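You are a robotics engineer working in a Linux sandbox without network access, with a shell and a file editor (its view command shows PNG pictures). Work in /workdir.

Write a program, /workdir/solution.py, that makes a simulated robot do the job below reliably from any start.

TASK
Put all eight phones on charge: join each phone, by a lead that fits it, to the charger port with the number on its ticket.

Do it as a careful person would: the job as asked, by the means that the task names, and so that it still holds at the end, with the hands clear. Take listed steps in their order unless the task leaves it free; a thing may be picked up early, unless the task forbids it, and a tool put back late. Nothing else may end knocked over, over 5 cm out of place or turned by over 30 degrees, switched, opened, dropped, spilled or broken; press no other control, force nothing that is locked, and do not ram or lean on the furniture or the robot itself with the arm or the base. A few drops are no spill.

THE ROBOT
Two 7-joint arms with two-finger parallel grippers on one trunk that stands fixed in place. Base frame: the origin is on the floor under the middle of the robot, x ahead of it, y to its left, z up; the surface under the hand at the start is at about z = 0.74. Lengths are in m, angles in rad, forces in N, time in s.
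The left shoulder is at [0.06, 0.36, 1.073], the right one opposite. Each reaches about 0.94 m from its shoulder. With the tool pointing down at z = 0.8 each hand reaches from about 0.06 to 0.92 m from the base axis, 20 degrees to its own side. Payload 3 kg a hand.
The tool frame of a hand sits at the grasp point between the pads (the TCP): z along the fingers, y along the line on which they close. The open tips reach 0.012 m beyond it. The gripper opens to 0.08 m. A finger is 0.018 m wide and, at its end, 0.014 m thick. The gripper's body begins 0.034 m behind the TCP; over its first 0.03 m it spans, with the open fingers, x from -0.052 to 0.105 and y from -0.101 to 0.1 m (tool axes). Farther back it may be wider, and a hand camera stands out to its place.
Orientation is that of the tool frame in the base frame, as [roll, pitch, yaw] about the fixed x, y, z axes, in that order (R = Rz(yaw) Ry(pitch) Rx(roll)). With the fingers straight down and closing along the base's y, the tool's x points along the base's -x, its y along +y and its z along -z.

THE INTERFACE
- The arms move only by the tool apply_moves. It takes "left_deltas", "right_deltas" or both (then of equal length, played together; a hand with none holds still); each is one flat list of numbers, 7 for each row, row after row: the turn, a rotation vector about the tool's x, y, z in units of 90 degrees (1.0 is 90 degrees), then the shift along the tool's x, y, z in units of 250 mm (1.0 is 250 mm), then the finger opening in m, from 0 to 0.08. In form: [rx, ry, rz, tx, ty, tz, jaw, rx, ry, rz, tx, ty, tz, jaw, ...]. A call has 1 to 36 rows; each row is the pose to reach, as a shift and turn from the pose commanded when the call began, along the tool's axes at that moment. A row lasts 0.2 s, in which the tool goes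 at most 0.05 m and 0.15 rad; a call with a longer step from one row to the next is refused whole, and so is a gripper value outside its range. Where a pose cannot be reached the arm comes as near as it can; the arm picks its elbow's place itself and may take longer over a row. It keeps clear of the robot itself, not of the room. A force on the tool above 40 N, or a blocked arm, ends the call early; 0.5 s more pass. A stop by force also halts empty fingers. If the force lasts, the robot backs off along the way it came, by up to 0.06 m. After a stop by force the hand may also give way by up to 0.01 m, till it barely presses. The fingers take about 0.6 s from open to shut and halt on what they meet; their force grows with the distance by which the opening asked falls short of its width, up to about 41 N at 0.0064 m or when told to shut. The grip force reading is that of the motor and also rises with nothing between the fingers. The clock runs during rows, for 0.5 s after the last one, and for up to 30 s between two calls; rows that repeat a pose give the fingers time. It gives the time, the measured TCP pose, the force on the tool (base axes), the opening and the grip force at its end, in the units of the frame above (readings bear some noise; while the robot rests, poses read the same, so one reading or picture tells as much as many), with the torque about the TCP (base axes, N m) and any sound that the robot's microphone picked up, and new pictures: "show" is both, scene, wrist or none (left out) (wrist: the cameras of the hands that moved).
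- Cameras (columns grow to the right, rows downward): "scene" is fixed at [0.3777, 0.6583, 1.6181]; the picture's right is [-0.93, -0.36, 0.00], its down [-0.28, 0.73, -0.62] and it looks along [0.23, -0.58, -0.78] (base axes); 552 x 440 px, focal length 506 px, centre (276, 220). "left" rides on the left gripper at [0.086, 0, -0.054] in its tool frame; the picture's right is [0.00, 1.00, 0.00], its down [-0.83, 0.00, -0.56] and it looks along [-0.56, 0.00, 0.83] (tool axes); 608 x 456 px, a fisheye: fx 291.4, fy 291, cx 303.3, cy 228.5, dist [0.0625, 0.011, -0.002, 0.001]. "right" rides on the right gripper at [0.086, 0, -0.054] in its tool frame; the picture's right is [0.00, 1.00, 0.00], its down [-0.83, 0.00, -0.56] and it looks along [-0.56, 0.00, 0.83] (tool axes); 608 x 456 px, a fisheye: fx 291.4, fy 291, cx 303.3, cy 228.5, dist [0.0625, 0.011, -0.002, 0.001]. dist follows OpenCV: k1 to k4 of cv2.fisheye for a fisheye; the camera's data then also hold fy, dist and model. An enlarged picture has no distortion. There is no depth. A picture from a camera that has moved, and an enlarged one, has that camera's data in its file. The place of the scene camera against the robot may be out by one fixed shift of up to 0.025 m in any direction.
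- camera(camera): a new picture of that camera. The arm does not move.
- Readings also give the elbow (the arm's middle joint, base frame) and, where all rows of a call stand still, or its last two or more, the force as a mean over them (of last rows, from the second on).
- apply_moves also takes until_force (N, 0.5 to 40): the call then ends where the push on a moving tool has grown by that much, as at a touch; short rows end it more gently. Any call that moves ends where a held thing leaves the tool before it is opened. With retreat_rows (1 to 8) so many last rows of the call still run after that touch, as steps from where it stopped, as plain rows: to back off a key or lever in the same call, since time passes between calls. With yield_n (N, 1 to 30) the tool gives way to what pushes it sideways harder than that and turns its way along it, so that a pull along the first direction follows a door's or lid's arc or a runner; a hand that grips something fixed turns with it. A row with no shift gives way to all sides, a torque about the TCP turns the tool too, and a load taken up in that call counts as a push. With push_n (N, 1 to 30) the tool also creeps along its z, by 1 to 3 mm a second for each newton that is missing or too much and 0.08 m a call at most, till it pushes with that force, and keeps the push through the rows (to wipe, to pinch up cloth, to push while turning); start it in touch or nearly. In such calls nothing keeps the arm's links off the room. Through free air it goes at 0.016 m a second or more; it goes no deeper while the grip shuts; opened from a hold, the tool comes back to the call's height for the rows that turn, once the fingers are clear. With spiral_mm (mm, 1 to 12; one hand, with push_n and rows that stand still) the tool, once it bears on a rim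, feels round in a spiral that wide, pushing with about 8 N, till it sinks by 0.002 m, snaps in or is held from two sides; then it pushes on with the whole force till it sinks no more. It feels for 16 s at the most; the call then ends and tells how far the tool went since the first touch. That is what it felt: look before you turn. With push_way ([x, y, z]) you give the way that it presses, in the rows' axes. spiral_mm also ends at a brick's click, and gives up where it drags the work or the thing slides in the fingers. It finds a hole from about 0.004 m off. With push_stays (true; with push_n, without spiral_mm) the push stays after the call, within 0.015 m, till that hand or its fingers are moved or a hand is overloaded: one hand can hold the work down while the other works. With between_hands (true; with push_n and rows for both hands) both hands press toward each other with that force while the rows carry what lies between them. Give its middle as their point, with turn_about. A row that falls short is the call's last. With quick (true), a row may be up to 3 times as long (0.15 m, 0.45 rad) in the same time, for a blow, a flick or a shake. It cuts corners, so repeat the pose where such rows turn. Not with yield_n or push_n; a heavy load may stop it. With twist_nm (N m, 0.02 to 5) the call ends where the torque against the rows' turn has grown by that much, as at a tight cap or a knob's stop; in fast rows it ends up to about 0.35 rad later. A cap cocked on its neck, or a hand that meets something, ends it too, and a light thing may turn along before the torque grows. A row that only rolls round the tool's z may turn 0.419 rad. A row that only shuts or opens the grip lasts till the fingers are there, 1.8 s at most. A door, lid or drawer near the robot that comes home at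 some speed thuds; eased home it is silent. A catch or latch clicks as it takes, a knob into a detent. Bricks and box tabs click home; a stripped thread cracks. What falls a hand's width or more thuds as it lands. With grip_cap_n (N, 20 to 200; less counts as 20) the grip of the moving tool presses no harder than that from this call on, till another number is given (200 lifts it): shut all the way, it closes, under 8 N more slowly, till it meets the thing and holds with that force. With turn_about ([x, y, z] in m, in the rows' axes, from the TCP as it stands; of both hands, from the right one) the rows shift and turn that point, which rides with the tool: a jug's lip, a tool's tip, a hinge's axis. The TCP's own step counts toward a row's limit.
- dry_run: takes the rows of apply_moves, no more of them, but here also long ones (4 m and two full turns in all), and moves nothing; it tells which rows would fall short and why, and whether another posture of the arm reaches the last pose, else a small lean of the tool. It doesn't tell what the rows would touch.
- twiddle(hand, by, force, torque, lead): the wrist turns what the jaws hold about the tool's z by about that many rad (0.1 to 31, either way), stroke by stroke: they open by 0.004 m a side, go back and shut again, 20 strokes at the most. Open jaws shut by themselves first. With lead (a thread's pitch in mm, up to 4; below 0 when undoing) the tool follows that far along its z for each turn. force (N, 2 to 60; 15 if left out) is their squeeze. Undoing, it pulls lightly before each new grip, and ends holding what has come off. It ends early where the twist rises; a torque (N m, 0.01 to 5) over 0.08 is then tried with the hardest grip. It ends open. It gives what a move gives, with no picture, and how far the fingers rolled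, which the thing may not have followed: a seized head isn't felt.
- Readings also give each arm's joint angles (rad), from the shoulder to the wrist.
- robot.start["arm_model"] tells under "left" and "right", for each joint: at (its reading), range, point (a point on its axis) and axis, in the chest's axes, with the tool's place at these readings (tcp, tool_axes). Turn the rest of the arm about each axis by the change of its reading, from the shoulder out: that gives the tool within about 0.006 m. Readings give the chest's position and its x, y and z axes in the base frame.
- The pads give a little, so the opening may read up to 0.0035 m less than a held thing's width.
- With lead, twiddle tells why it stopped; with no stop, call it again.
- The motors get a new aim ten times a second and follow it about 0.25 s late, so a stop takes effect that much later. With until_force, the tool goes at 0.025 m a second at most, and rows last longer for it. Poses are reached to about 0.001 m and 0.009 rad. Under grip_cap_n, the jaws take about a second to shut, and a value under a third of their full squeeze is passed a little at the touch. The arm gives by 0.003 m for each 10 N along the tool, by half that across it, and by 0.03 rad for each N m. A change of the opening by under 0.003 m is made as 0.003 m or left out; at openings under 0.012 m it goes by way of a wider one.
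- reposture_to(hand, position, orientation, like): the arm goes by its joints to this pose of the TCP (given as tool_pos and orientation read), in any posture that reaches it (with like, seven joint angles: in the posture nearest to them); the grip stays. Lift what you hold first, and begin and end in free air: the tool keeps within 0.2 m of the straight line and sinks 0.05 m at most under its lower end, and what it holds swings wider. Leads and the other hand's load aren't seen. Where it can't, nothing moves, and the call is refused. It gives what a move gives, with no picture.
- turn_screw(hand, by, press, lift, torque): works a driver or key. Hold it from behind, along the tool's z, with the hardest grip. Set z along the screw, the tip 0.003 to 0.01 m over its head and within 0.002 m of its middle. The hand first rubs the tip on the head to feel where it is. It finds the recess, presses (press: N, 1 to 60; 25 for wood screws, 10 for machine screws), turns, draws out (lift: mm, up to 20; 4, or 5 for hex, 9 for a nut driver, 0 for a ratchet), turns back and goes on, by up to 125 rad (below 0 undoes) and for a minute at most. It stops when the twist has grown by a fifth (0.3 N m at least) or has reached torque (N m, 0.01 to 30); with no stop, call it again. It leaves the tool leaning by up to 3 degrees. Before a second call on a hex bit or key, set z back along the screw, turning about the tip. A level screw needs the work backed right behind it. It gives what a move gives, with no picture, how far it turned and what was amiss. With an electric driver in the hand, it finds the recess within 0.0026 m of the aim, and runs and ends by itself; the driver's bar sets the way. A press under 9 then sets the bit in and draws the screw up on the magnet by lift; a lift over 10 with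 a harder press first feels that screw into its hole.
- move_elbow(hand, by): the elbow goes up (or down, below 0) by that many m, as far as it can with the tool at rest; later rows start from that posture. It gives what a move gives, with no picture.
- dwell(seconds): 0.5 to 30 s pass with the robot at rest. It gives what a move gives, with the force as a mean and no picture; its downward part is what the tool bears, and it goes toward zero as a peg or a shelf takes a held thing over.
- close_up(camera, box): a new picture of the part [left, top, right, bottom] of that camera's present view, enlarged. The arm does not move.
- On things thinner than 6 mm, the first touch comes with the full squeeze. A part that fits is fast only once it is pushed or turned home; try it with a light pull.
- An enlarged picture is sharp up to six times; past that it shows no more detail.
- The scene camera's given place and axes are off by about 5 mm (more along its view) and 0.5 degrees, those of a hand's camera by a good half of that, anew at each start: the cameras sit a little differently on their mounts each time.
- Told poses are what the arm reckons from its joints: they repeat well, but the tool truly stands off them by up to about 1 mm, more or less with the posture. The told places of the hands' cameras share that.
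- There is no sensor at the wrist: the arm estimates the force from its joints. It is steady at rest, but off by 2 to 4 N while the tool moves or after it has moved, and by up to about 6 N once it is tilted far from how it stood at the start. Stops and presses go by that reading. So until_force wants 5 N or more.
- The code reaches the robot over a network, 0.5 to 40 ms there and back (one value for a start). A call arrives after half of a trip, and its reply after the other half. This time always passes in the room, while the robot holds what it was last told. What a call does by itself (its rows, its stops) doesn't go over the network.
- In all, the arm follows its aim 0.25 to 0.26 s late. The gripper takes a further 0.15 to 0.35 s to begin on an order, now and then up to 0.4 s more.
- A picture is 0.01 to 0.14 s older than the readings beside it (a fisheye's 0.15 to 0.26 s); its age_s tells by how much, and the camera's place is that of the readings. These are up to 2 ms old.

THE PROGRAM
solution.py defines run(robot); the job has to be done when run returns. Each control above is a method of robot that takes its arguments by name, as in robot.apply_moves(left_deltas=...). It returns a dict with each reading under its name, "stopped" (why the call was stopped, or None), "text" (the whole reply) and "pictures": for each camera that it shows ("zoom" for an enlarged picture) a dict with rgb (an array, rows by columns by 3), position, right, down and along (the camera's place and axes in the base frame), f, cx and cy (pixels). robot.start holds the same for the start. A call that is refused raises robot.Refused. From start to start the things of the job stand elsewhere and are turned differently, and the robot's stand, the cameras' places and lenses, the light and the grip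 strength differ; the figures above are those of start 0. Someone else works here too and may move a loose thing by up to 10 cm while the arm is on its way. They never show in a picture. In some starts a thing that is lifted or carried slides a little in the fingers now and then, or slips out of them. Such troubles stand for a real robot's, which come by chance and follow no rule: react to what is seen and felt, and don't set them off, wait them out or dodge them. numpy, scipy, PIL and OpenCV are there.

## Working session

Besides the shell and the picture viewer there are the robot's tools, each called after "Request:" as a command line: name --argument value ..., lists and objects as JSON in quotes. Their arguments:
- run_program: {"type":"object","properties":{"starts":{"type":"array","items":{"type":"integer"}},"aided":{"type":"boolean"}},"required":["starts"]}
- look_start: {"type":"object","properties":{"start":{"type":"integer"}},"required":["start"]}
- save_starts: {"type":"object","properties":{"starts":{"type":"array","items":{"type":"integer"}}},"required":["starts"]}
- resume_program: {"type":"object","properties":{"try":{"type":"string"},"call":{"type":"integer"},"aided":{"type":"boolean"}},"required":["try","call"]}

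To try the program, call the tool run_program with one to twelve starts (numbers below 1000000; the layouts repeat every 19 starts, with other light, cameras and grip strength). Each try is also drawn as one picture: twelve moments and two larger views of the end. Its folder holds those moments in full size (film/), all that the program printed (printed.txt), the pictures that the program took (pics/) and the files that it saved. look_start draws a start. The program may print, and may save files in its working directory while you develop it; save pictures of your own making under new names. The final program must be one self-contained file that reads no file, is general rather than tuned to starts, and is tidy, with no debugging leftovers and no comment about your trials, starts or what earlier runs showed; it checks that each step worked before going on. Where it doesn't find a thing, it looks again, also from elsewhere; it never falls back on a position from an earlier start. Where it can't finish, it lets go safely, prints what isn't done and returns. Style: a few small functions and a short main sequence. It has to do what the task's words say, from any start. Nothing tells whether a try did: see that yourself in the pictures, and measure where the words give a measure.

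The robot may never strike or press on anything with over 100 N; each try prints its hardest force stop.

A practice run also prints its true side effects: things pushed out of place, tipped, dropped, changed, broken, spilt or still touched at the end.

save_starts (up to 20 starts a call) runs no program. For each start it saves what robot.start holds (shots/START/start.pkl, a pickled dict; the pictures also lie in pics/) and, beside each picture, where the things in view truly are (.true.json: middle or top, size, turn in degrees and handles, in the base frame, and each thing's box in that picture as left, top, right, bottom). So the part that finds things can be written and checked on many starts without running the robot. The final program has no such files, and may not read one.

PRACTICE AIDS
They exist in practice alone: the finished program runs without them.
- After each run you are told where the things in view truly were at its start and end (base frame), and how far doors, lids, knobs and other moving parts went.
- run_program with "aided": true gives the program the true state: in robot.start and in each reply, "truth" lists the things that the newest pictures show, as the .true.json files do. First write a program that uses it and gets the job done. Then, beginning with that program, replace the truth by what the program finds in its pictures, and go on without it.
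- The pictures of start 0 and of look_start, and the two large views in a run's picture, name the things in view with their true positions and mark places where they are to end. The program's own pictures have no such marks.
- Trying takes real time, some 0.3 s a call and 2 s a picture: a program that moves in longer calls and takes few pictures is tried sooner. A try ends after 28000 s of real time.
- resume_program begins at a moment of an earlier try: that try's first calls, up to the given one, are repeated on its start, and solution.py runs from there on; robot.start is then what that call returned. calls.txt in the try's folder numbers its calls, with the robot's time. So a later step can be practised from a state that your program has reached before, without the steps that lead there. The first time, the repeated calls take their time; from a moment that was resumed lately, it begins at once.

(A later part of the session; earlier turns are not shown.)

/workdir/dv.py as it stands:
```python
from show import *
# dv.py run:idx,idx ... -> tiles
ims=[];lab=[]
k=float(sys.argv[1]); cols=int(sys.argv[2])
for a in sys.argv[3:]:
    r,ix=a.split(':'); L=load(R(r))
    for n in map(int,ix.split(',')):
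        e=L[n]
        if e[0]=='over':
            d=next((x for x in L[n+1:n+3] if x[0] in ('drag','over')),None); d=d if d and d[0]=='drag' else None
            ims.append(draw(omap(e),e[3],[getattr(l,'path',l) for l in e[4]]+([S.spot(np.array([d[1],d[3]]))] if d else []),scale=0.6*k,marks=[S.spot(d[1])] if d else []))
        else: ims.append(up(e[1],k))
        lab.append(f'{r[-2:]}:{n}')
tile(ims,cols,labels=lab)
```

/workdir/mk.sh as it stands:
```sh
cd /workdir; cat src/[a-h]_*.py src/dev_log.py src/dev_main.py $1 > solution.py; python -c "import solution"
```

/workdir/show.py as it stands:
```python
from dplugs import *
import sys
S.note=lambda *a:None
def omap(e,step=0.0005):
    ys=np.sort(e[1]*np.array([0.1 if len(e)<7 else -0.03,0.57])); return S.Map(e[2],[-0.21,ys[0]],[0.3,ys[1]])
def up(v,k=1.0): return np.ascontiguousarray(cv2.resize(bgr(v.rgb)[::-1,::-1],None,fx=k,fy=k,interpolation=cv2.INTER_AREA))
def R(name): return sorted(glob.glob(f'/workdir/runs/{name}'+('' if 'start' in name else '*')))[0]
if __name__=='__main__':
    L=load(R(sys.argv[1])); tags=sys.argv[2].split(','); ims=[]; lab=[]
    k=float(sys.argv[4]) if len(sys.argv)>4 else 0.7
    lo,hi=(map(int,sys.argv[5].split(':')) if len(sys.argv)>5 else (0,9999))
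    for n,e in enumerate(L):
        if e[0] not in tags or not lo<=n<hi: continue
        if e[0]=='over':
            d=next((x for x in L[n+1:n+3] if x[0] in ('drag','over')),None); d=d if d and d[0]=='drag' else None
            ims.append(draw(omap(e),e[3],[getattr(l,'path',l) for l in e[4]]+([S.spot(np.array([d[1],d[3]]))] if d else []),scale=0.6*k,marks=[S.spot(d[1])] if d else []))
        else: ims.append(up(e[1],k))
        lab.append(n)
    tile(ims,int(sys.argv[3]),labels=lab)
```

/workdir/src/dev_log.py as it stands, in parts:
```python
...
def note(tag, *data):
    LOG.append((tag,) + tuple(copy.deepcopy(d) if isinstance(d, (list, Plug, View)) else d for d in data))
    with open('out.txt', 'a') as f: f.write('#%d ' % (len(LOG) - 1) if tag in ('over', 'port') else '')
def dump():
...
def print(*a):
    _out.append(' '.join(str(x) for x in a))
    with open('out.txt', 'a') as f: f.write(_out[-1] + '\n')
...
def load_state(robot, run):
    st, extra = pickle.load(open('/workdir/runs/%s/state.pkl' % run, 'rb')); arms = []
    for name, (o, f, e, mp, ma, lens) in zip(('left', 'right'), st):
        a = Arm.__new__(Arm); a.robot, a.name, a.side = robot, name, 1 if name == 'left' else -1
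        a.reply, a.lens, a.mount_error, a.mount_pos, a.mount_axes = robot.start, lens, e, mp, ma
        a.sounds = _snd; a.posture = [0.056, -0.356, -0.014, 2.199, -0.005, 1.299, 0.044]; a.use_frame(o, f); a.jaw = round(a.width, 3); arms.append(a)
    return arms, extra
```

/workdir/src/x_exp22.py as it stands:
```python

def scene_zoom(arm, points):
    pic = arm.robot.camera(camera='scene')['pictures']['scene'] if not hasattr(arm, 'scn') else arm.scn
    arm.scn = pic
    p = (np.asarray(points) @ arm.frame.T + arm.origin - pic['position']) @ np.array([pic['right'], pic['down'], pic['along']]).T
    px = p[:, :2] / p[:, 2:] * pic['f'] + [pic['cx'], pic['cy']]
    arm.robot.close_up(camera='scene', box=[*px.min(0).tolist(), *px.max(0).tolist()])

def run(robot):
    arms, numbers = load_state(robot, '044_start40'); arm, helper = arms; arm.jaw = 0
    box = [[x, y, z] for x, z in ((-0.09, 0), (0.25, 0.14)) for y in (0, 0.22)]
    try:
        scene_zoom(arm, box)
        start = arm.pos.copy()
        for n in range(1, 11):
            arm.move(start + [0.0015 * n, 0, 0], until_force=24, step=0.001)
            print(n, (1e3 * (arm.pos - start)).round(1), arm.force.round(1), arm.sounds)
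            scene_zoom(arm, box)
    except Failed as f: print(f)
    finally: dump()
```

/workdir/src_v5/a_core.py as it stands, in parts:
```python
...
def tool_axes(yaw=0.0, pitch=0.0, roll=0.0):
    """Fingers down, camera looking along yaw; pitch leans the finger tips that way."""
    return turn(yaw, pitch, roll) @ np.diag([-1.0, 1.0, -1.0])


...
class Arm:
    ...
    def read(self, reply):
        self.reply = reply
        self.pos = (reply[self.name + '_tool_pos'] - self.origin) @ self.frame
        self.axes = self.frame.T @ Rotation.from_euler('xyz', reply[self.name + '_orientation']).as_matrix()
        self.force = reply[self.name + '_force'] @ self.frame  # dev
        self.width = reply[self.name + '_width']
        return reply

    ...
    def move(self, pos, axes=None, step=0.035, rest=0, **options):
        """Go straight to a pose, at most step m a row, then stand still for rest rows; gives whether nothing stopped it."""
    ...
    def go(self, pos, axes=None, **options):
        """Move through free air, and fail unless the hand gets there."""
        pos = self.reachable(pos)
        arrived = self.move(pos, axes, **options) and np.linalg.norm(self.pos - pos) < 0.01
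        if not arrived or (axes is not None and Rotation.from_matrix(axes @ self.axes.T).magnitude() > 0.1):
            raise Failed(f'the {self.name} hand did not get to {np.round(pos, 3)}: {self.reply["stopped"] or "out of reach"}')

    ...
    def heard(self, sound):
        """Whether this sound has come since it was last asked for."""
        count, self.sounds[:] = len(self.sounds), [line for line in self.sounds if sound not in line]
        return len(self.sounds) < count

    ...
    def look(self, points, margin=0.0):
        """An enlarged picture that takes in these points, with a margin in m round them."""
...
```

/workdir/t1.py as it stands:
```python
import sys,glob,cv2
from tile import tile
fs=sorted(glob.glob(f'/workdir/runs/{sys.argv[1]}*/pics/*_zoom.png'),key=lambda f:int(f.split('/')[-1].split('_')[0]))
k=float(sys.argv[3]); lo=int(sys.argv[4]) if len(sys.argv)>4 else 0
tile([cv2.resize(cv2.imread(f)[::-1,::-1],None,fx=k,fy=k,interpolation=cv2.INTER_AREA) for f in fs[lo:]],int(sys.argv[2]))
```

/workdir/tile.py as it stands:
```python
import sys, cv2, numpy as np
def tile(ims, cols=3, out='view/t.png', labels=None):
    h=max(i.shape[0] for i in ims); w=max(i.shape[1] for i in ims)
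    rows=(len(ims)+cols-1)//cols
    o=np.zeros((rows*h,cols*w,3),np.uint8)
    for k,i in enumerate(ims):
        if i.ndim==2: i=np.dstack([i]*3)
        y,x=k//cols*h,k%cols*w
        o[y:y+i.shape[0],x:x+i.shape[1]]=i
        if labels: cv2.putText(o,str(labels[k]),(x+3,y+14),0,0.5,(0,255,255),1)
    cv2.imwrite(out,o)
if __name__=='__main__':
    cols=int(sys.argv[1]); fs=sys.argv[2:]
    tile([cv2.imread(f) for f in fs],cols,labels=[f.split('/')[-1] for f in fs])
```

Request:
resume_program --try "044_start40" --call 252

```text
start 40: the program ran to its end; ended at 361 s after 22 calls; force stops 0; side effects: cs lead3 b is still touched; cs lead3 is still touched; cs lead6 is still touched; picture: runs/045_start40/film.png
truly, at the start (base frame, m): short white lead middle [0.449, 0.317, 0.744]; white usb a plug middle [0.608, 0.315, 0.744], turned -93.0 degrees; white usb c plug middle [0.539, 0.29, 0.744], turned -95.0 degrees; short white lead middle [0.396, -0.32, 0.743]; white usb a plug middle [0.556, -0.298, 0.744], turned -83.0 degrees; white usb c plug middle [0.487, -0.333, 0.743], turned -88.0 degrees; short black lead middle [0.368, 0.449, 0.742]; black usb a plug middle [0.525, 0.42, 0.744], turned -105.0 degrees; black round plug middle [0.454, 0.406, 0.745], turned -105.0 degrees; short white lead middle [0.469, -0.333, 0.742]; white usb a plug middle [0.628, -0.305, 0.744], turned -85.0 degrees; white usb c plug middle [0.559, -0.345, 0.743], turned -82.0 degrees; short white lead middle [0.419, 0.343, 0.744]; white usb a plug middle [0.568, 0.379, 0.744], turned -90.0 degrees; white usb c plug middle [0.52, 0.335, 0.745], turned -81.0 degrees; short black lead middle [0.403, -0.238, 0.742]
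truly, at the end (base frame, m): short white lead middle [0.42, 0.077, 0.825]; white usb a plug middle [0.585, 0.023, 0.877], turned -89.0 degrees; white usb c plug middle [0.362, 0.106, 0.769], turned -90.0 degrees; short white lead middle [0.396, -0.32, 0.743]; white usb a plug middle [0.556, -0.298, 0.744], turned -83.0 degrees; white usb c plug middle [0.487, -0.333, 0.743], turned -88.0 degrees; short black lead middle [0.445, 0.087, 0.827]; black usb a plug middle [0.585, 0.055, 0.876], turned -91.0 degrees; black round plug middle [0.463, 0.02, 0.816], turned -1.0 degrees; short white lead middle [0.469, -0.333, 0.742]; white usb a plug middle [0.628, -0.305, 0.744], turned -85.0 degrees; white usb c plug middle [0.559, -0.345, 0.743], turned -82.0 degrees; short white lead middle [0.431, -0.023, 0.814]; white usb a plug middle [0.585, -0.009, 0.876], turned -90.0 degrees; white usb c plug middle [0.413, -0.012, 0.808], turned -4.0 degrees; short black lead middle [0.403, -0.238, 0.742]
```

```bash
cd /workdir; cat runs/045_start40/out.txt; python - <<'E'
import glob,cv2
from tile import tile
fs=sorted(glob.glob('/workdir/runs/045*/pics/*_zoom.png'),key=lambda f:int(f.split('/')[-1].split('_')[0]))
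print(len(fs))
tile([cv2.imread(f) for f in fs[-11:]],4)
E
```

```text
1 [ 0.4  0.  -0.2] [-3.2 -1.2  1.5] []
  !! 351.3 left [-0.0256  0.1322  0.0378] None ['heard: thud']
2 [ 3.4  0.4 -0.1] [-2.4 -1.  -1.2] ['heard: thud']
3 [ 3.8  0.6 -0.2] [-5.5 -1.7 -0.8] ['heard: thud']
4 [ 4.6 -0.2 -0.3] [-7.8  0.8 -0.8] ['heard: thud']
5 [ 6.1 -0.1 -0.3] [-12.    1.2   1.5] ['heard: thud']
6 [ 9.   0.  -0.3] [-12.    0.8   1.2] ['heard: thud', 'heard: snap']
7 [ 9.1  0.  -0.2] [-17.2   1.4   2.6] ['heard: thud', 'heard: snap']
8 [ 9.2  0.  -0.2] [-23.4   2.5   4.6] ['heard: thud', 'heard: snap']
9 [10.1  0.1 -0.1] [-32.    1.1   2.8] ['heard: thud', 'heard: snap']
10 [13.2  0.1 -0.4] [-37.    1.7   5. ] ['heard: thud', 'heard: snap']
11
```

View /workdir/view/t.png

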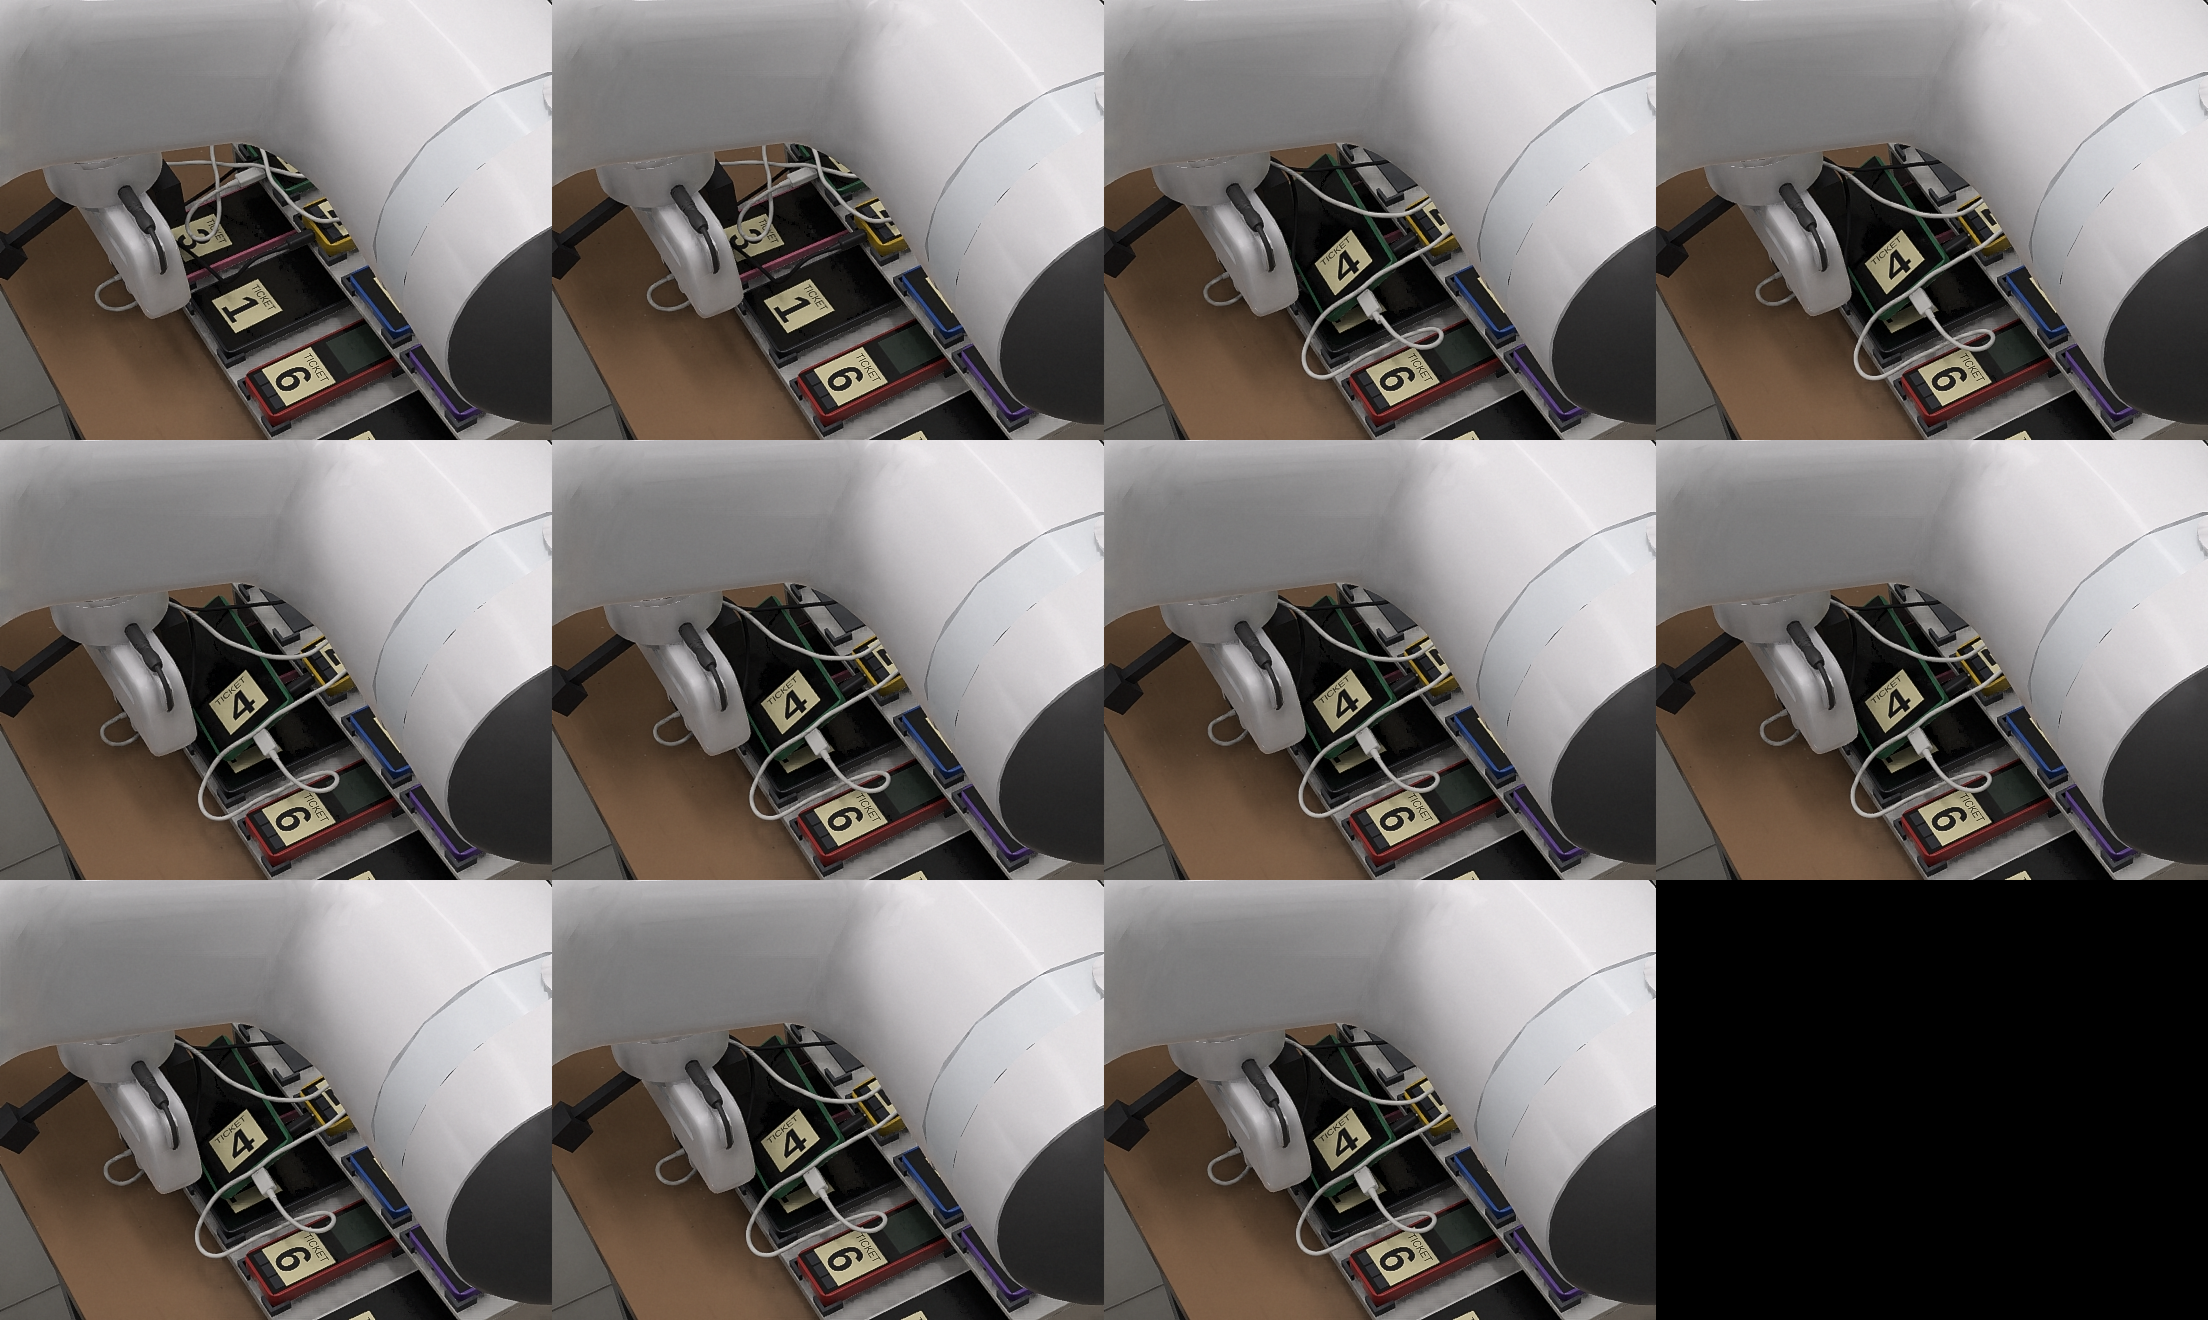

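```bash
cd /workdir; python - <<'E'
s=open('src/x_exp22.py').read()
i=s.index('        start = arm.pos.copy()')
s=s[:i]+'''        start = arm.pos.copy()
        for n in range(1, 6):
            arm.move(start - [0.0015 * n, 0, 0], until_force=24, step=0.001)
            print(n, round(arm.reply['time'], 1), (1e3 * (arm.pos - start)).round(1), arm.force.round(1), arm.sounds)
            scene_zoom(arm, box)
    except Failed as f: print(f)
    finally: dump()
'''
open('src/x_exp23.py','w').write(s)
E
sh mk.sh "src/x_exp23.py"
```

```text
(no output)
```

Request:
resume_program --try "044_start40" --call 252

```text
start 40: the program ran to its end; ended at 354 s after 12 calls; force stops 0; side effects: cs lead3 b is still touched; picture: runs/046_start40/film.png
truly, at the start (base frame, m): short white lead middle [0.449, 0.317, 0.744]; white usb a plug middle [0.608, 0.315, 0.744], turned -93.0 degrees; white usb c plug middle [0.539, 0.29, 0.744], turned -95.0 degrees; short white lead middle [0.396, -0.32, 0.743]; white usb a plug middle [0.556, -0.298, 0.744], turned -83.0 degrees; white usb c plug middle [0.487, -0.333, 0.743], turned -88.0 degrees; short black lead middle [0.368, 0.449, 0.742]; black usb a plug middle [0.525, 0.42, 0.744], turned -105.0 degrees; black round plug middle [0.454, 0.406, 0.745], turned -105.0 degrees; short white lead middle [0.469, -0.333, 0.742]; white usb a plug middle [0.628, -0.305, 0.744], turned -85.0 degrees; white usb c plug middle [0.559, -0.345, 0.743], turned -82.0 degrees; short white lead middle [0.419, 0.343, 0.744]; white usb a plug middle [0.568, 0.379, 0.744], turned -90.0 degrees; white usb c plug middle [0.52, 0.335, 0.745], turned -81.0 degrees; short black lead middle [0.403, -0.238, 0.742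]
truly, at the end (base frame, m): short white lead middle [0.426, 0.102, 0.805]; white usb a plug middle [0.585, 0.023, 0.876], turned -90.0 degrees; white usb c plug middle [0.346, 0.107, 0.769], turned -90.0 degrees; short white lead middle [0.396, -0.32, 0.743]; white usb a plug middle [0.556, -0.298, 0.744], turned -83.0 degrees; white usb c plug middle [0.487, -0.333, 0.743], turned -88.0 degrees; short black lead middle [0.443, 0.094, 0.807]; black usb a plug middle [0.585, 0.055, 0.876], turned -91.0 degrees; black round plug middle [0.464, 0.019, 0.822], turned -30.0 degrees; short white lead middle [0.469, -0.333, 0.742]; white usb a plug middle [0.628, -0.305, 0.744], turned -85.0 degrees; white usb c plug middle [0.559, -0.345, 0.743], turned -82.0 degrees; short white lead middle [0.466, 0.078, 0.829]; white usb a plug middle [0.585, -0.009, 0.876], turned -90.0 degrees; white usb c plug middle [0.462, 0.107, 0.819], turned -90.0 degrees; short black lead middle [0.403, -0.238, 0.742]
```

```bash
cd /workdir; cat runs/046_start40/out.txt
```

```text
1 350.1 [-0.3  0.2  0. ] [ 0.5 -0.7  1.2] []
2 351.3 [-3.4  0.3 -0.3] [ 2.8 -0.4  0.4] []
3 352.2 [-4.7 -0.1  0. ] [ 1.8 -0.8  0.8] []
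4 353.2 [-6.5  0.1 -0.2] [ 1.8 -0.4  0.8] []
5 354.2 [-7.1  0.4 -0.3] [ 1.9 -1.2  0.7] []
```

```bash
cd /workdir; cat > src/x_exp24.py <<'E'

def run(robot):
    arms, numbers = load_state(robot, '044_start40'); arm, helper = arms; arm.jaw = 0
    box = [[x, y, z] for x, z in ((0.0, 0.02), (0.24, 0.1)) for y in (0.02, 0.21)]
    try:
        helper.go(np.array([0.16, -0.14, 0.33]), tool_axes(1.4, 0.3))
        helper.go(np.array([0.15, -0.07, 0.22]), tool_axes(1.57, 0.9), rest=2)
        note('g', helper.look(box))
        start = arm.pos.copy()
        for n in range(1, 12):
            arm.move(start + [0.0006 * n, 0, 0], until_force=24, step=0.001)
            print(n, round(arm.reply['time'], 1), (1e3 * (arm.pos - start)).round(1), arm.force.round(1), arm.sounds)
            note('g', helper.look(box))
            if arm.heard('thud'): break
    except Failed as f: print(f)
    finally: dump()
E
sh mk.sh "src/x_exp24.py"
```

```text
(no output)
```

Request:
resume_program --try "044_start40" --call 252

```text
start 40: the program ran to its end; ended at 363 s after 25 calls; force stops 0; side effects: cs lead3 b is still touched; picture: runs/047_start40/film.png
truly, at the start (base frame, m): short white lead middle [0.449, 0.317, 0.744]; white usb a plug middle [0.608, 0.315, 0.744], turned -93.0 degrees; white usb c plug middle [0.539, 0.29, 0.744], turned -95.0 degrees; short white lead middle [0.396, -0.32, 0.743]; white usb a plug middle [0.556, -0.298, 0.744], turned -83.0 degrees; white usb c plug middle [0.487, -0.333, 0.743], turned -88.0 degrees; short black lead middle [0.368, 0.449, 0.742]; black usb a plug middle [0.525, 0.42, 0.744], turned -105.0 degrees; black round plug middle [0.454, 0.406, 0.745], turned -105.0 degrees; short white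 lead middle [0.469, -0.333, 0.742]; white usb a plug middle [0.628, -0.305, 0.744], turned -85.0 degrees; white usb c plug middle [0.559, -0.345, 0.743], turned -82.0 degrees; short white lead middle [0.419, 0.343, 0.744]; white usb a plug middle [0.568, 0.379, 0.744], turned -90.0 degrees; white usb c plug middle [0.52, 0.335, 0.745], turned -81.0 degrees; short black lead middle [0.403, -0.238, 0.742]
truly, at the end (base frame, m): short white lead middle [0.429, 0.105, 0.807]; white usb a plug middle [0.585, 0.023, 0.876], turned -90.0 degrees; white usb c plug middle [0.359, 0.107, 0.769], turned -90.0 degrees; short white lead middle [0.396, -0.32, 0.743]; white usb a plug middle [0.556, -0.298, 0.744], turned -83.0 degrees; white usb c plug middle [0.487, -0.333, 0.743], turned -88.0 degrees; short black lead middle [0.443, 0.094, 0.808]; black usb a plug middle [0.585, 0.055, 0.875], turned -91.0 degrees; black round plug middle [0.464, 0.019, 0.822], turned -33.0 degrees; short white lead middle [0.469, -0.333, 0.742]; white usb a plug middle [0.628, -0.305, 0.744], turned -85.0 degrees; white usb c plug middle [0.559, -0.345, 0.743], turned -82.0 degrees; short white lead middle [0.466, 0.078, 0.829]; white usb a plug middle [0.585, -0.009, 0.876], turned -90.0 degrees; white usb c plug middle [0.462, 0.107, 0.819], turned -90.0 degrees; short black lead middle [0.403, -0.238, 0.742]
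```

```bash
cd /workdir; cat runs/047_start40/out.txt; python t1.py 047 4 0.9
```

```text
1 354.7 [ 0.1 -0.1  0. ] [-3.6 -1.4  1.3] []
2 355.6 [ 0.7  0.3 -0.2] [-3.7 -1.4  1.2] []
3 356.6 [ 1.7 -0.4  0.2] [-4.1 -2.6  0.3] []
4 357.4 [2.1 0.  0.1] [-5.6 -2.8  2.7] []
5 358.1 [3.  0.  0.1] [-6.6 -2.9  0.5] []
6 358.9 [3.1 0.1 0. ] [-6.1 -2.1  1.4] []
7 359.8 [ 4.3  0.2 -0.4] [-6.8 -0.5  2.6] []
8 360.6 [ 4.3  0.2 -0.4] [-7.1 -0.6  2.8] []
9 361.5 [ 5.   0.5 -0.3] [-8.4 -1.6  0.3] []
10 362.5 [ 5.6  0.3 -0.3] [-10.6   0.6   3.5] []
11 363.4 [ 5.9  0.3 -0.2] [-10.4   0.5   0.1] []
```

View /workdir/view/t.png

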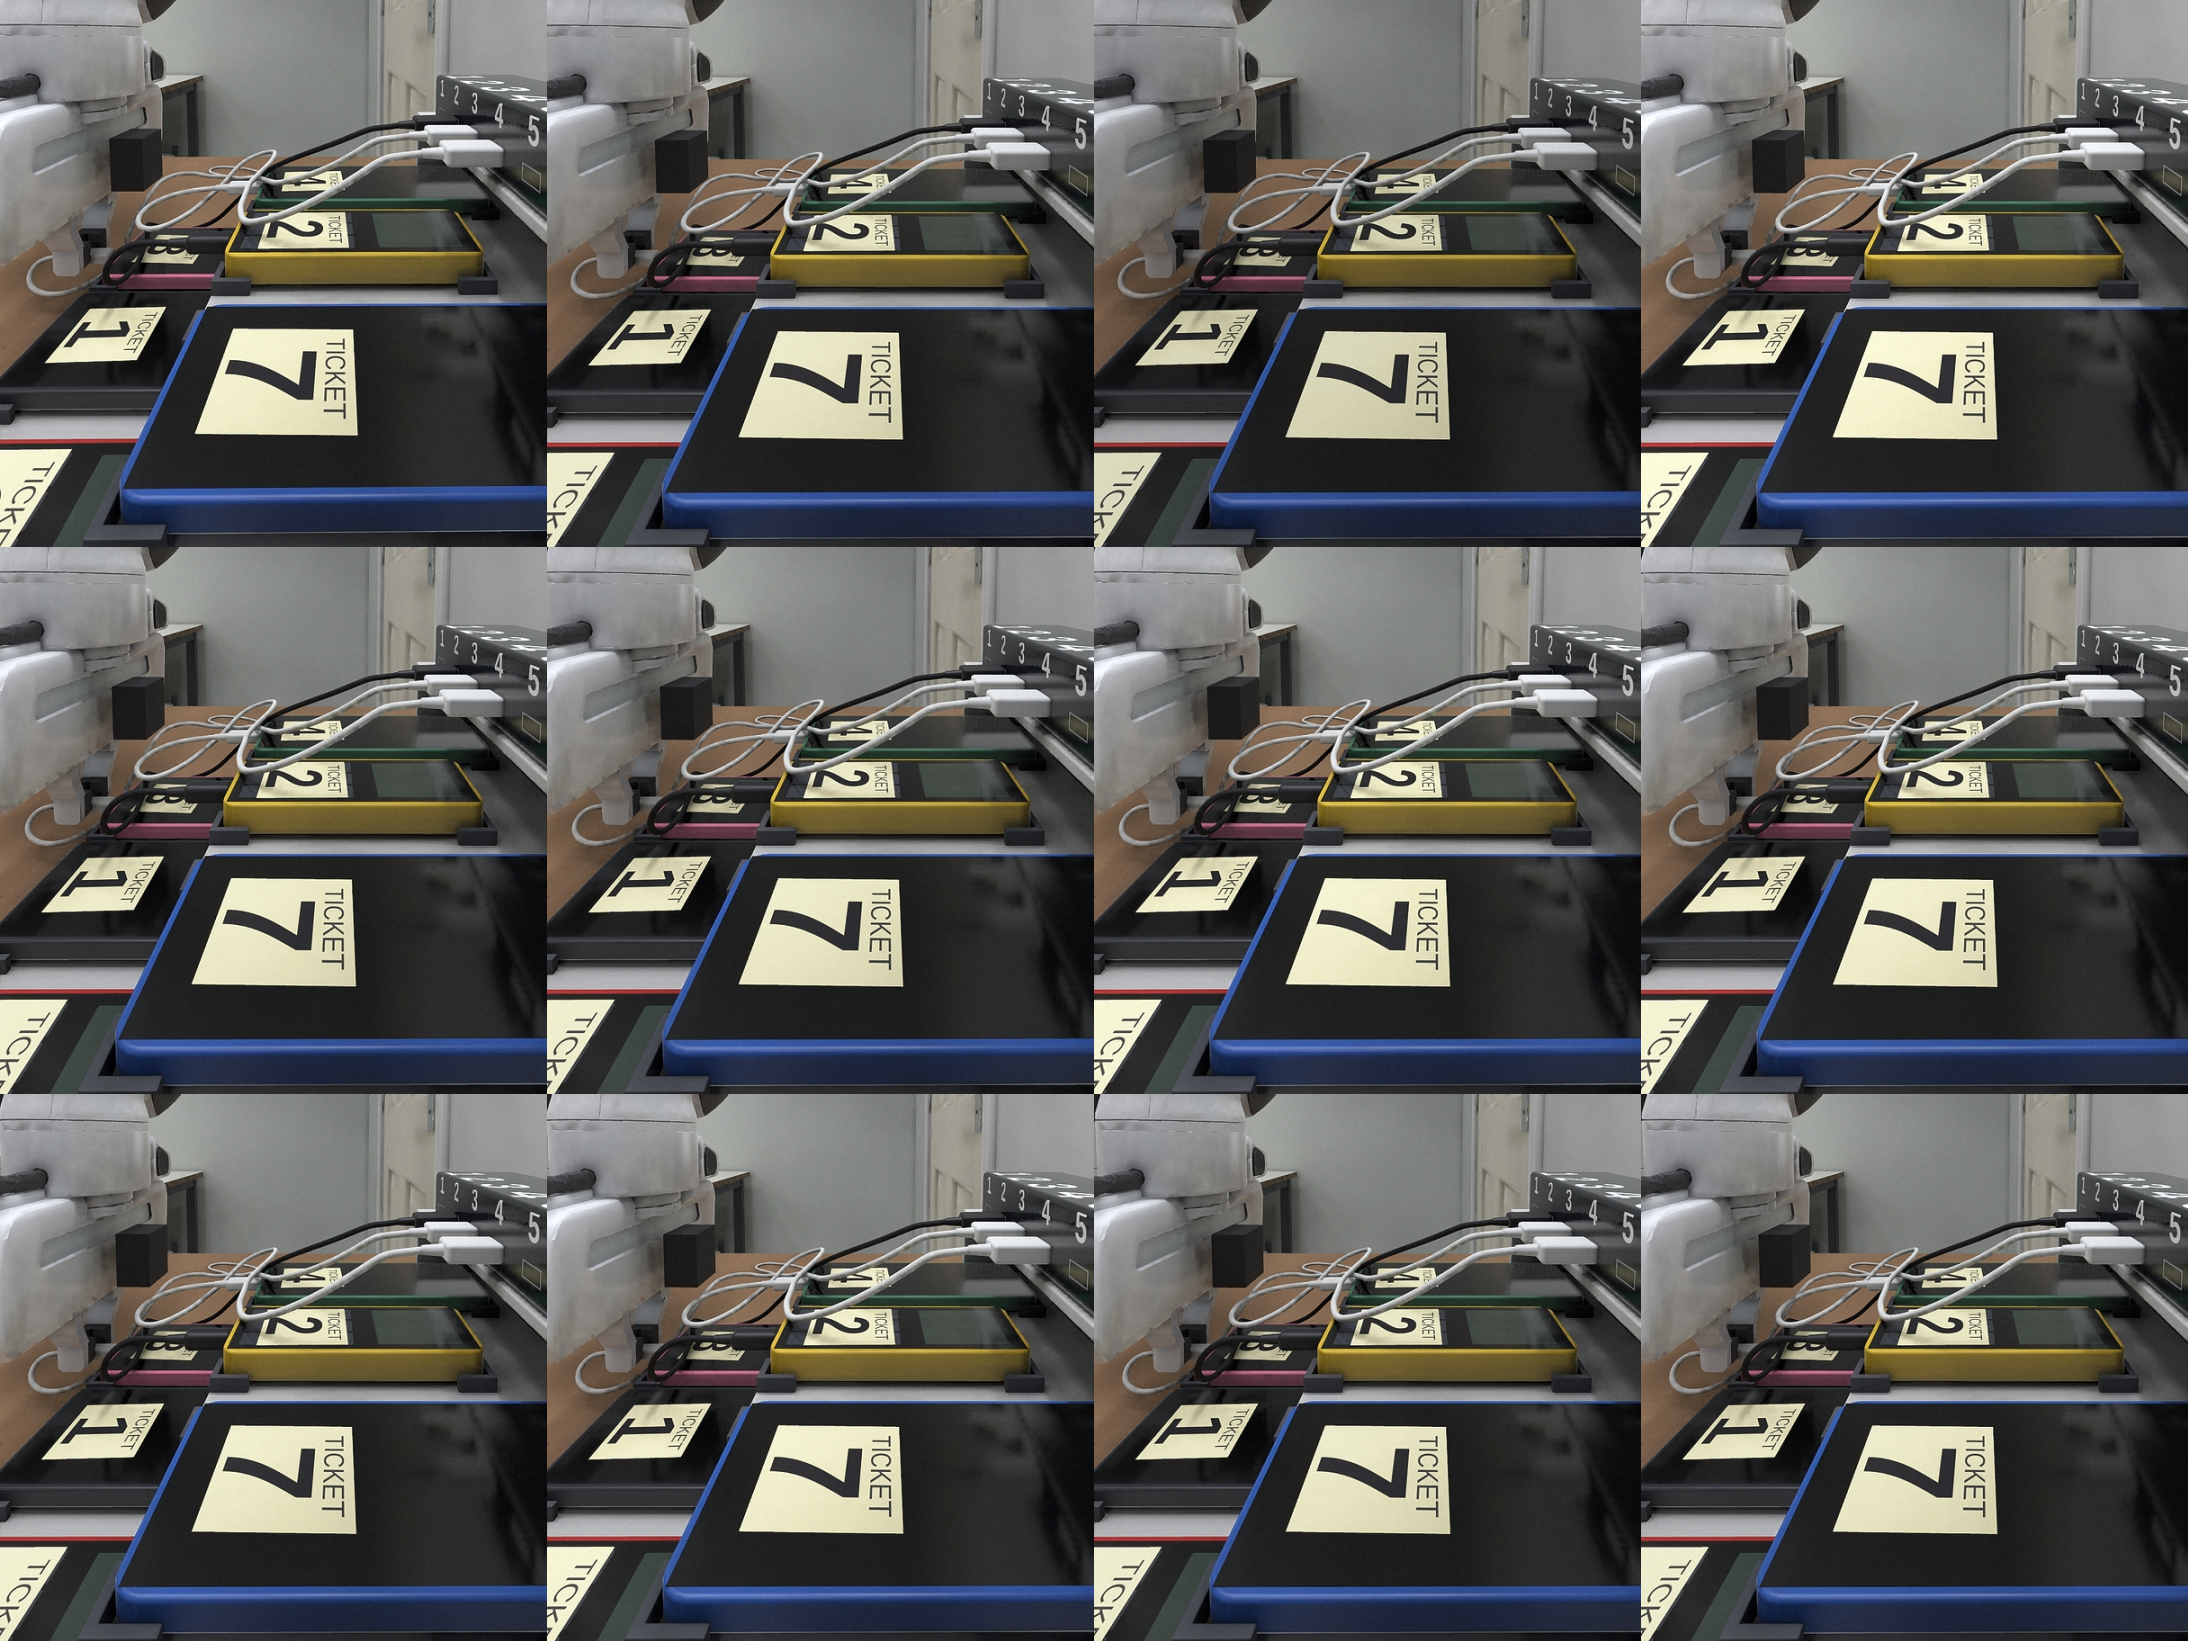

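```bash
cd /workdir; sed -n 88,104p runs/030_start28/out.txt | cut -c1-170; echo; sed -n 358,370p runs/030_start30/out.txt | cut -c1-170; echo;  sed -n 122,138p runs/030_start24/out.txt | cut -c1-170; echo; sed -n 95,106p runs/028_start2/out.txt | cut -c1-170
```

```text
cable 0.0129 0.0015
#41 leads 643 [('AC', 5)] 2
choices 0.0 0.0 0.0
way grip ['grip', 'grip', 'start over'] 0 [0.1849 0.2953 0.004 ] -0.87
close A 0 at [0.1846 0.2957 0.0043] d [-0.3  0.5  0.3] hd -0.88 yaw -0.87 roll 0.04 pitch -0.00 low 0.3 score 0.86 [0.86, 0.86, 0.86, 0.86]
down [-0.  -0.4  0.1] False depth 3.7
width 15.2 of 16.3
hang (0.12+0.4j)
#44 port A
push True [9.7 0.9 0.1] [-7.  3.  2.] ['heard: snap, thud']
== in 1 0 685
#46 leads 689 [('A*C', 25)] 1
way grip ['grip', 'grip', 'start over'] 0 [0.0876 0.4134 0.0035] 1.83
close C 0 at [0.0878 0.4129 0.0036] d [ 0.2 -0.5  0.1] hd 1.84 yaw 1.83 roll 0.01 pitch 0.01 low -0.2 score 0.84 [0.84, 0.84, 0.68, 0.83]
down [-0.2  0.2  0. ] False depth 2.9
width 11.1 of 12.1
#48 port [ 0.   0.  -0.1] 0.47 lift 0.8 0.0111

choices 0.0 0.0 0.0
way grip ['grip', 'grip', 'start over'] 0 [ 0.0788 -0.2716  0.004 ] 0.93
close A 1 at [ 0.0787 -0.272   0.0045] d [-0.  -0.4  0.5] hd 0.93 yaw 0.93 roll 0.04 pitch 0.02 low -0.5 score 0.47 [0.47, 0.47, 0.46, 0.46]
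down [ 0.3 -0.   0.3] False depth 3.6
width 15.0 of 16.3
hang (0.12-0.4j)
#157 port A
push True [7.6 1.2 0.3] [-3.  1.  1.] ['heard: snap, thud']
== in 6 0 2055
#159 leads 2059 [('A*r', 26)] 1
way grip ['grip', 'grip', 'start over'] 0 [ 0.1402 -0.2737  0.0047] -0.66
close round 1 at [ 0.1404 -0.2736  0.0054] d [0.2 0.1 0.7] hd -0.67 yaw 2.16 roll 0.32 pitch -0.00 low -0.4 score 0.33 [0.3, 0.28]
down [-0.3 -0.4 -0.6] False depth 4.7

down [-0.4 -0.7  2. ] True depth 4.7
width 8.7 of 13.1
#55 port [ 0.  -3.9  0.7] 0.11 lift 2.4 0.0087
helper [ 0.5 -3.   3.9] True roll 0.00
helper width 8.4
turned [ 0.2 -0.3 -0.3] width 8.4
regripped 8.7
#58 port [ 0.  -1.2  0.1] 0.11 lift -6.8 0.0087
helper [ 0.3 -0.1 -0.2] False roll 0.00
helper width 8.4
turned [-0.   0.6  0.5] width 8.4
regripped 8.7
  !! 958.0 left [0.0591 0.2008 0.2004] None ['heard: thud, thud']
#61 port [ 0.  -1.3  0.7] 0.12 lift -3.8 0.0087
the round plug for ticket 2 did not snap in; looking again
put (0.08+0.36j) 0.5 0.0
#62 leads 987 [('A-', 24), ('AC', 0), ('AC', 1), ('A*r', 21)] 7

push True [ 9.2  1.2 -0.4] [-4.  1.  0.] ['heard: snap']
== in 5 0 405
#40 leads 409 [('AC', 8), ('AC', -2), ('A*C', 25), ('Ar', -1)] 7
choices 2.0 0.0 6.0
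choices 2.0 1.5 7.5
way pull ['pull', 'grip', 'start over'] 0 [ 0.0611 -0.3909  0.0035] -1.72
drag [ 1.864+0.j     0.071-0.321j  1.472+0.j    -0.04 -0.2j    2.094+0.j   ]
cable 0.0124 0.002
  !! 436.9 right [ 0.1212 -0.0994  0.3602] None ['heard: thud']
Not on charge: tickets [4, 2, 3, 1, 5, 7, 8, 6]
```

```bash
cd /workdir; python dv.py 0.8 4 030_start28:41,44,45,46 030_start30:154,157,158,159 044_start37:122,124,127,131
```

```text
(no output)
```

View /workdir/view/t.png

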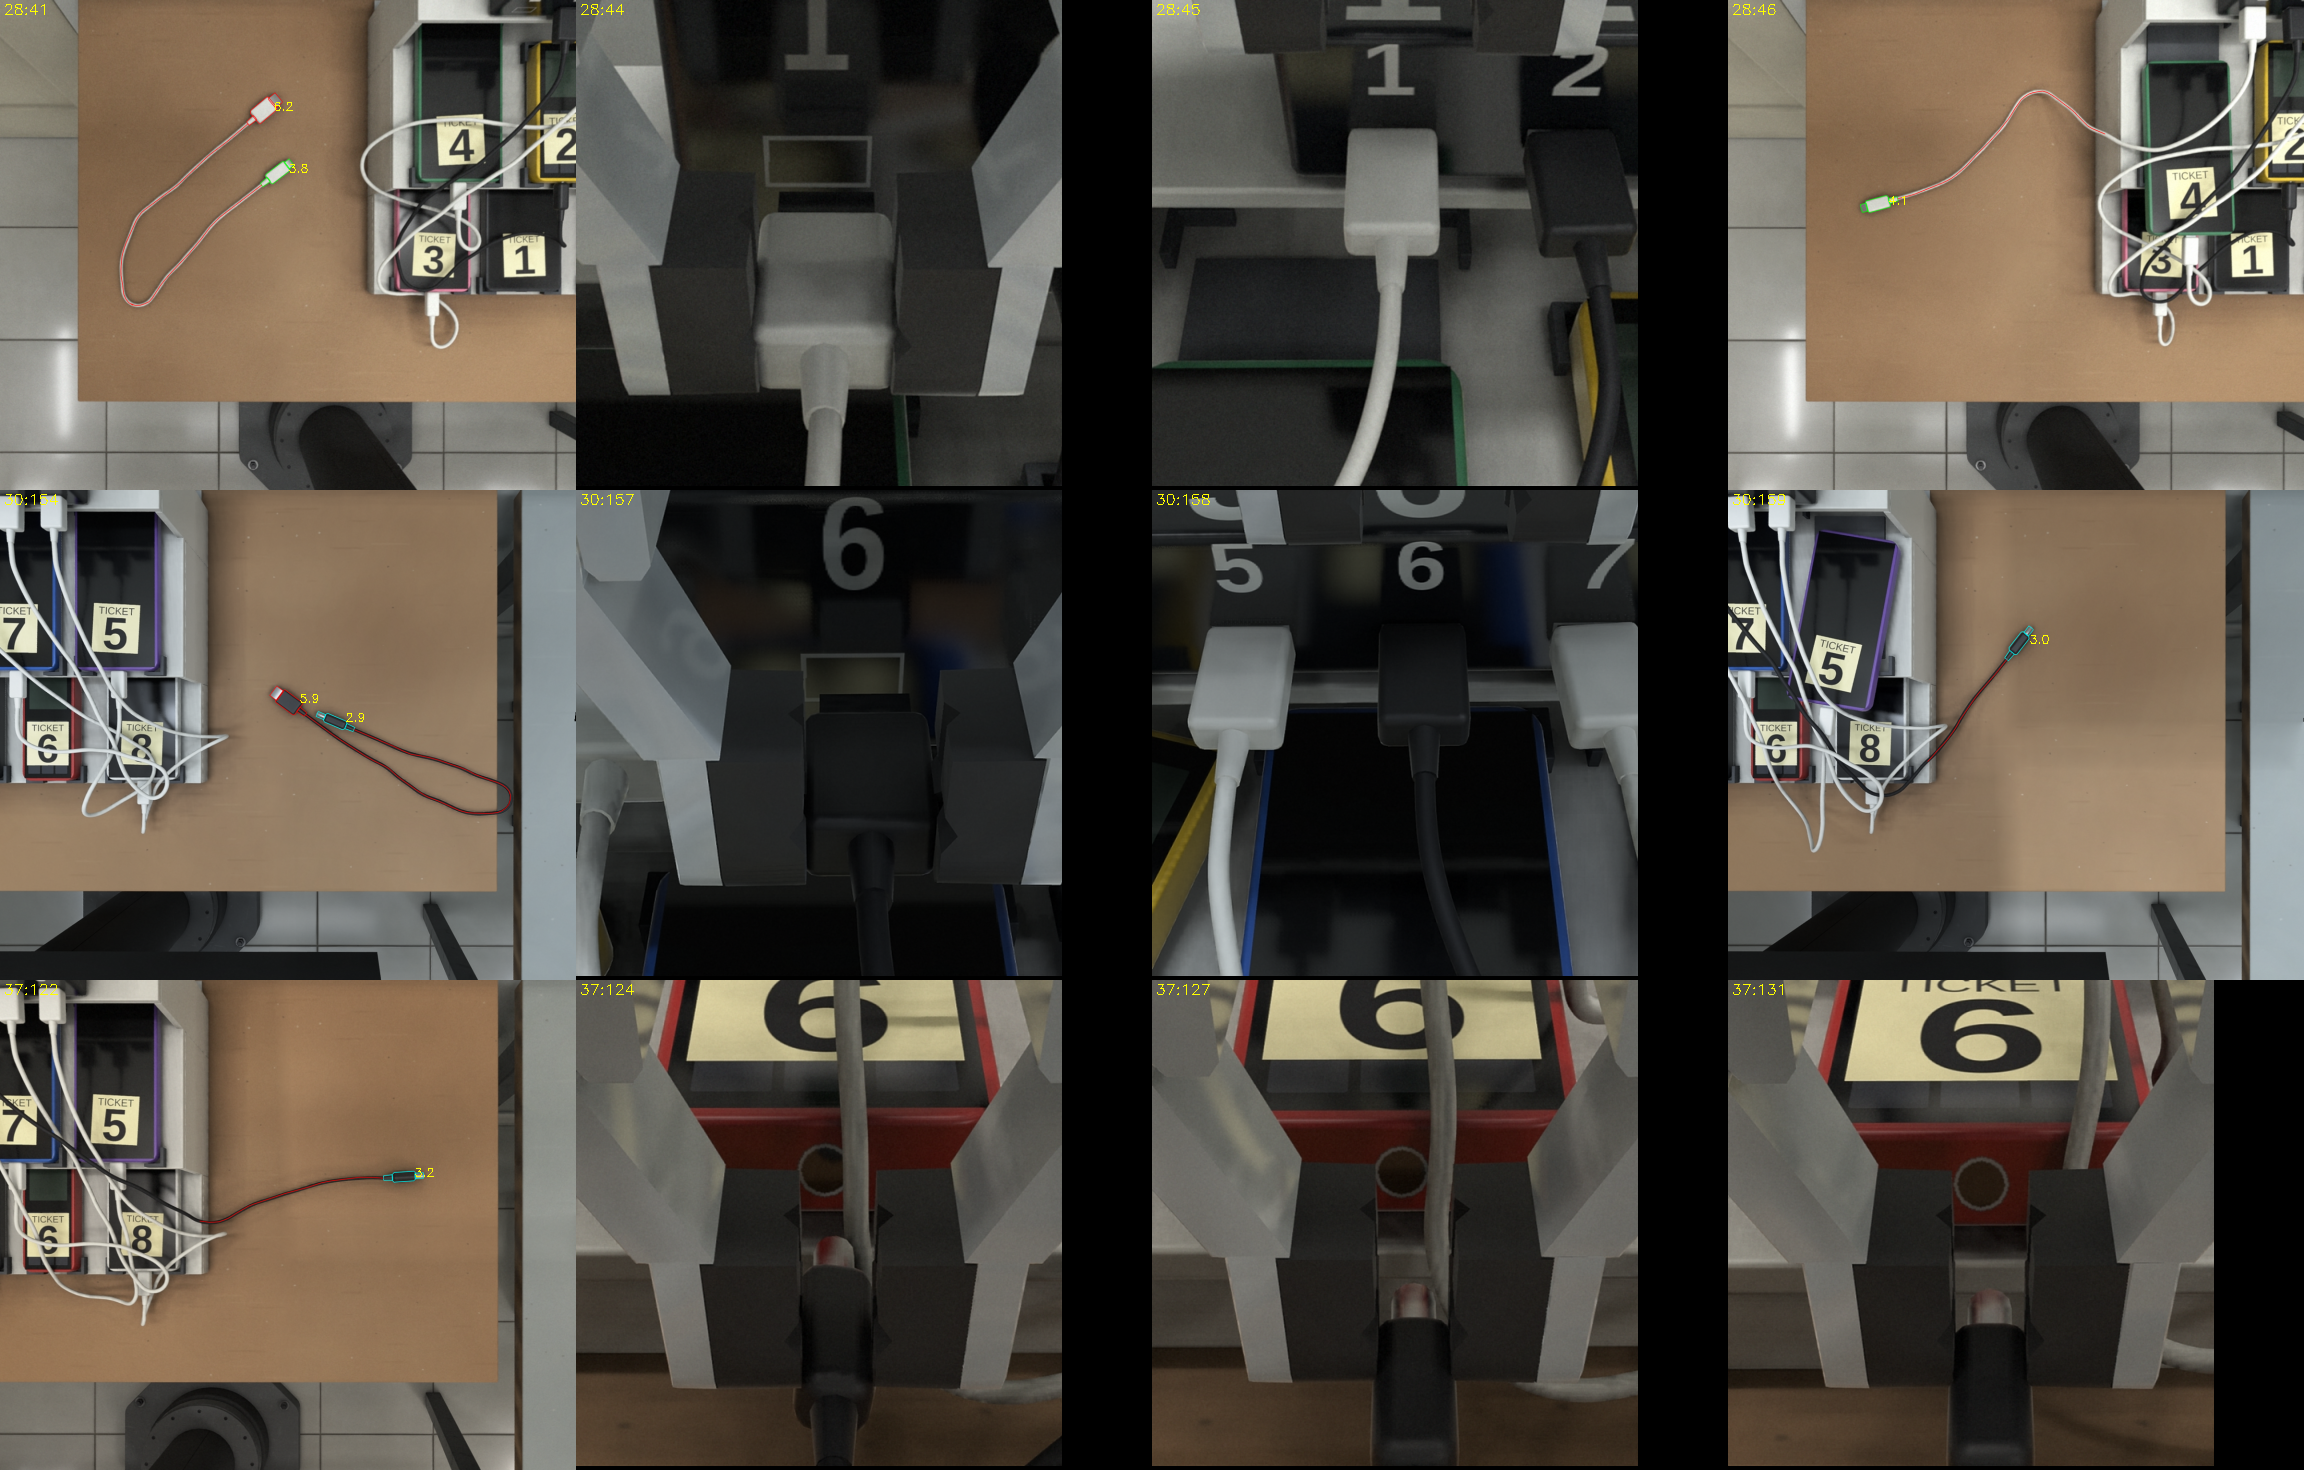

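```bash
cd /workdir; cat > src/x_exp25.py <<'E'

def run(robot):
    arms, numbers = load_state(robot, '044_start40'); arm, helper = arms; arm.jaw = 0
    try:
        start = arm.pos.copy()
        rng = np.random.default_rng(1)
        for n in range(30):
            goal = start + [-0.008 - 0.018 * (n % 2 == 0), rng.uniform(-0.004, 0.004), rng.uniform(0, 0.004)]
            arm.move(goal, until_force=24, step=0.001)
            print(n, round(arm.reply['time'], 1), (1e3 * (arm.pos - start)).round(1), arm.force.round(1), arm.sounds)
            if arm.heard('thud'): break
    except Failed as f: print(f)
    finally: dump()
E
sh mk.sh "src/x_exp25.py"
```

```text
(no output)
```

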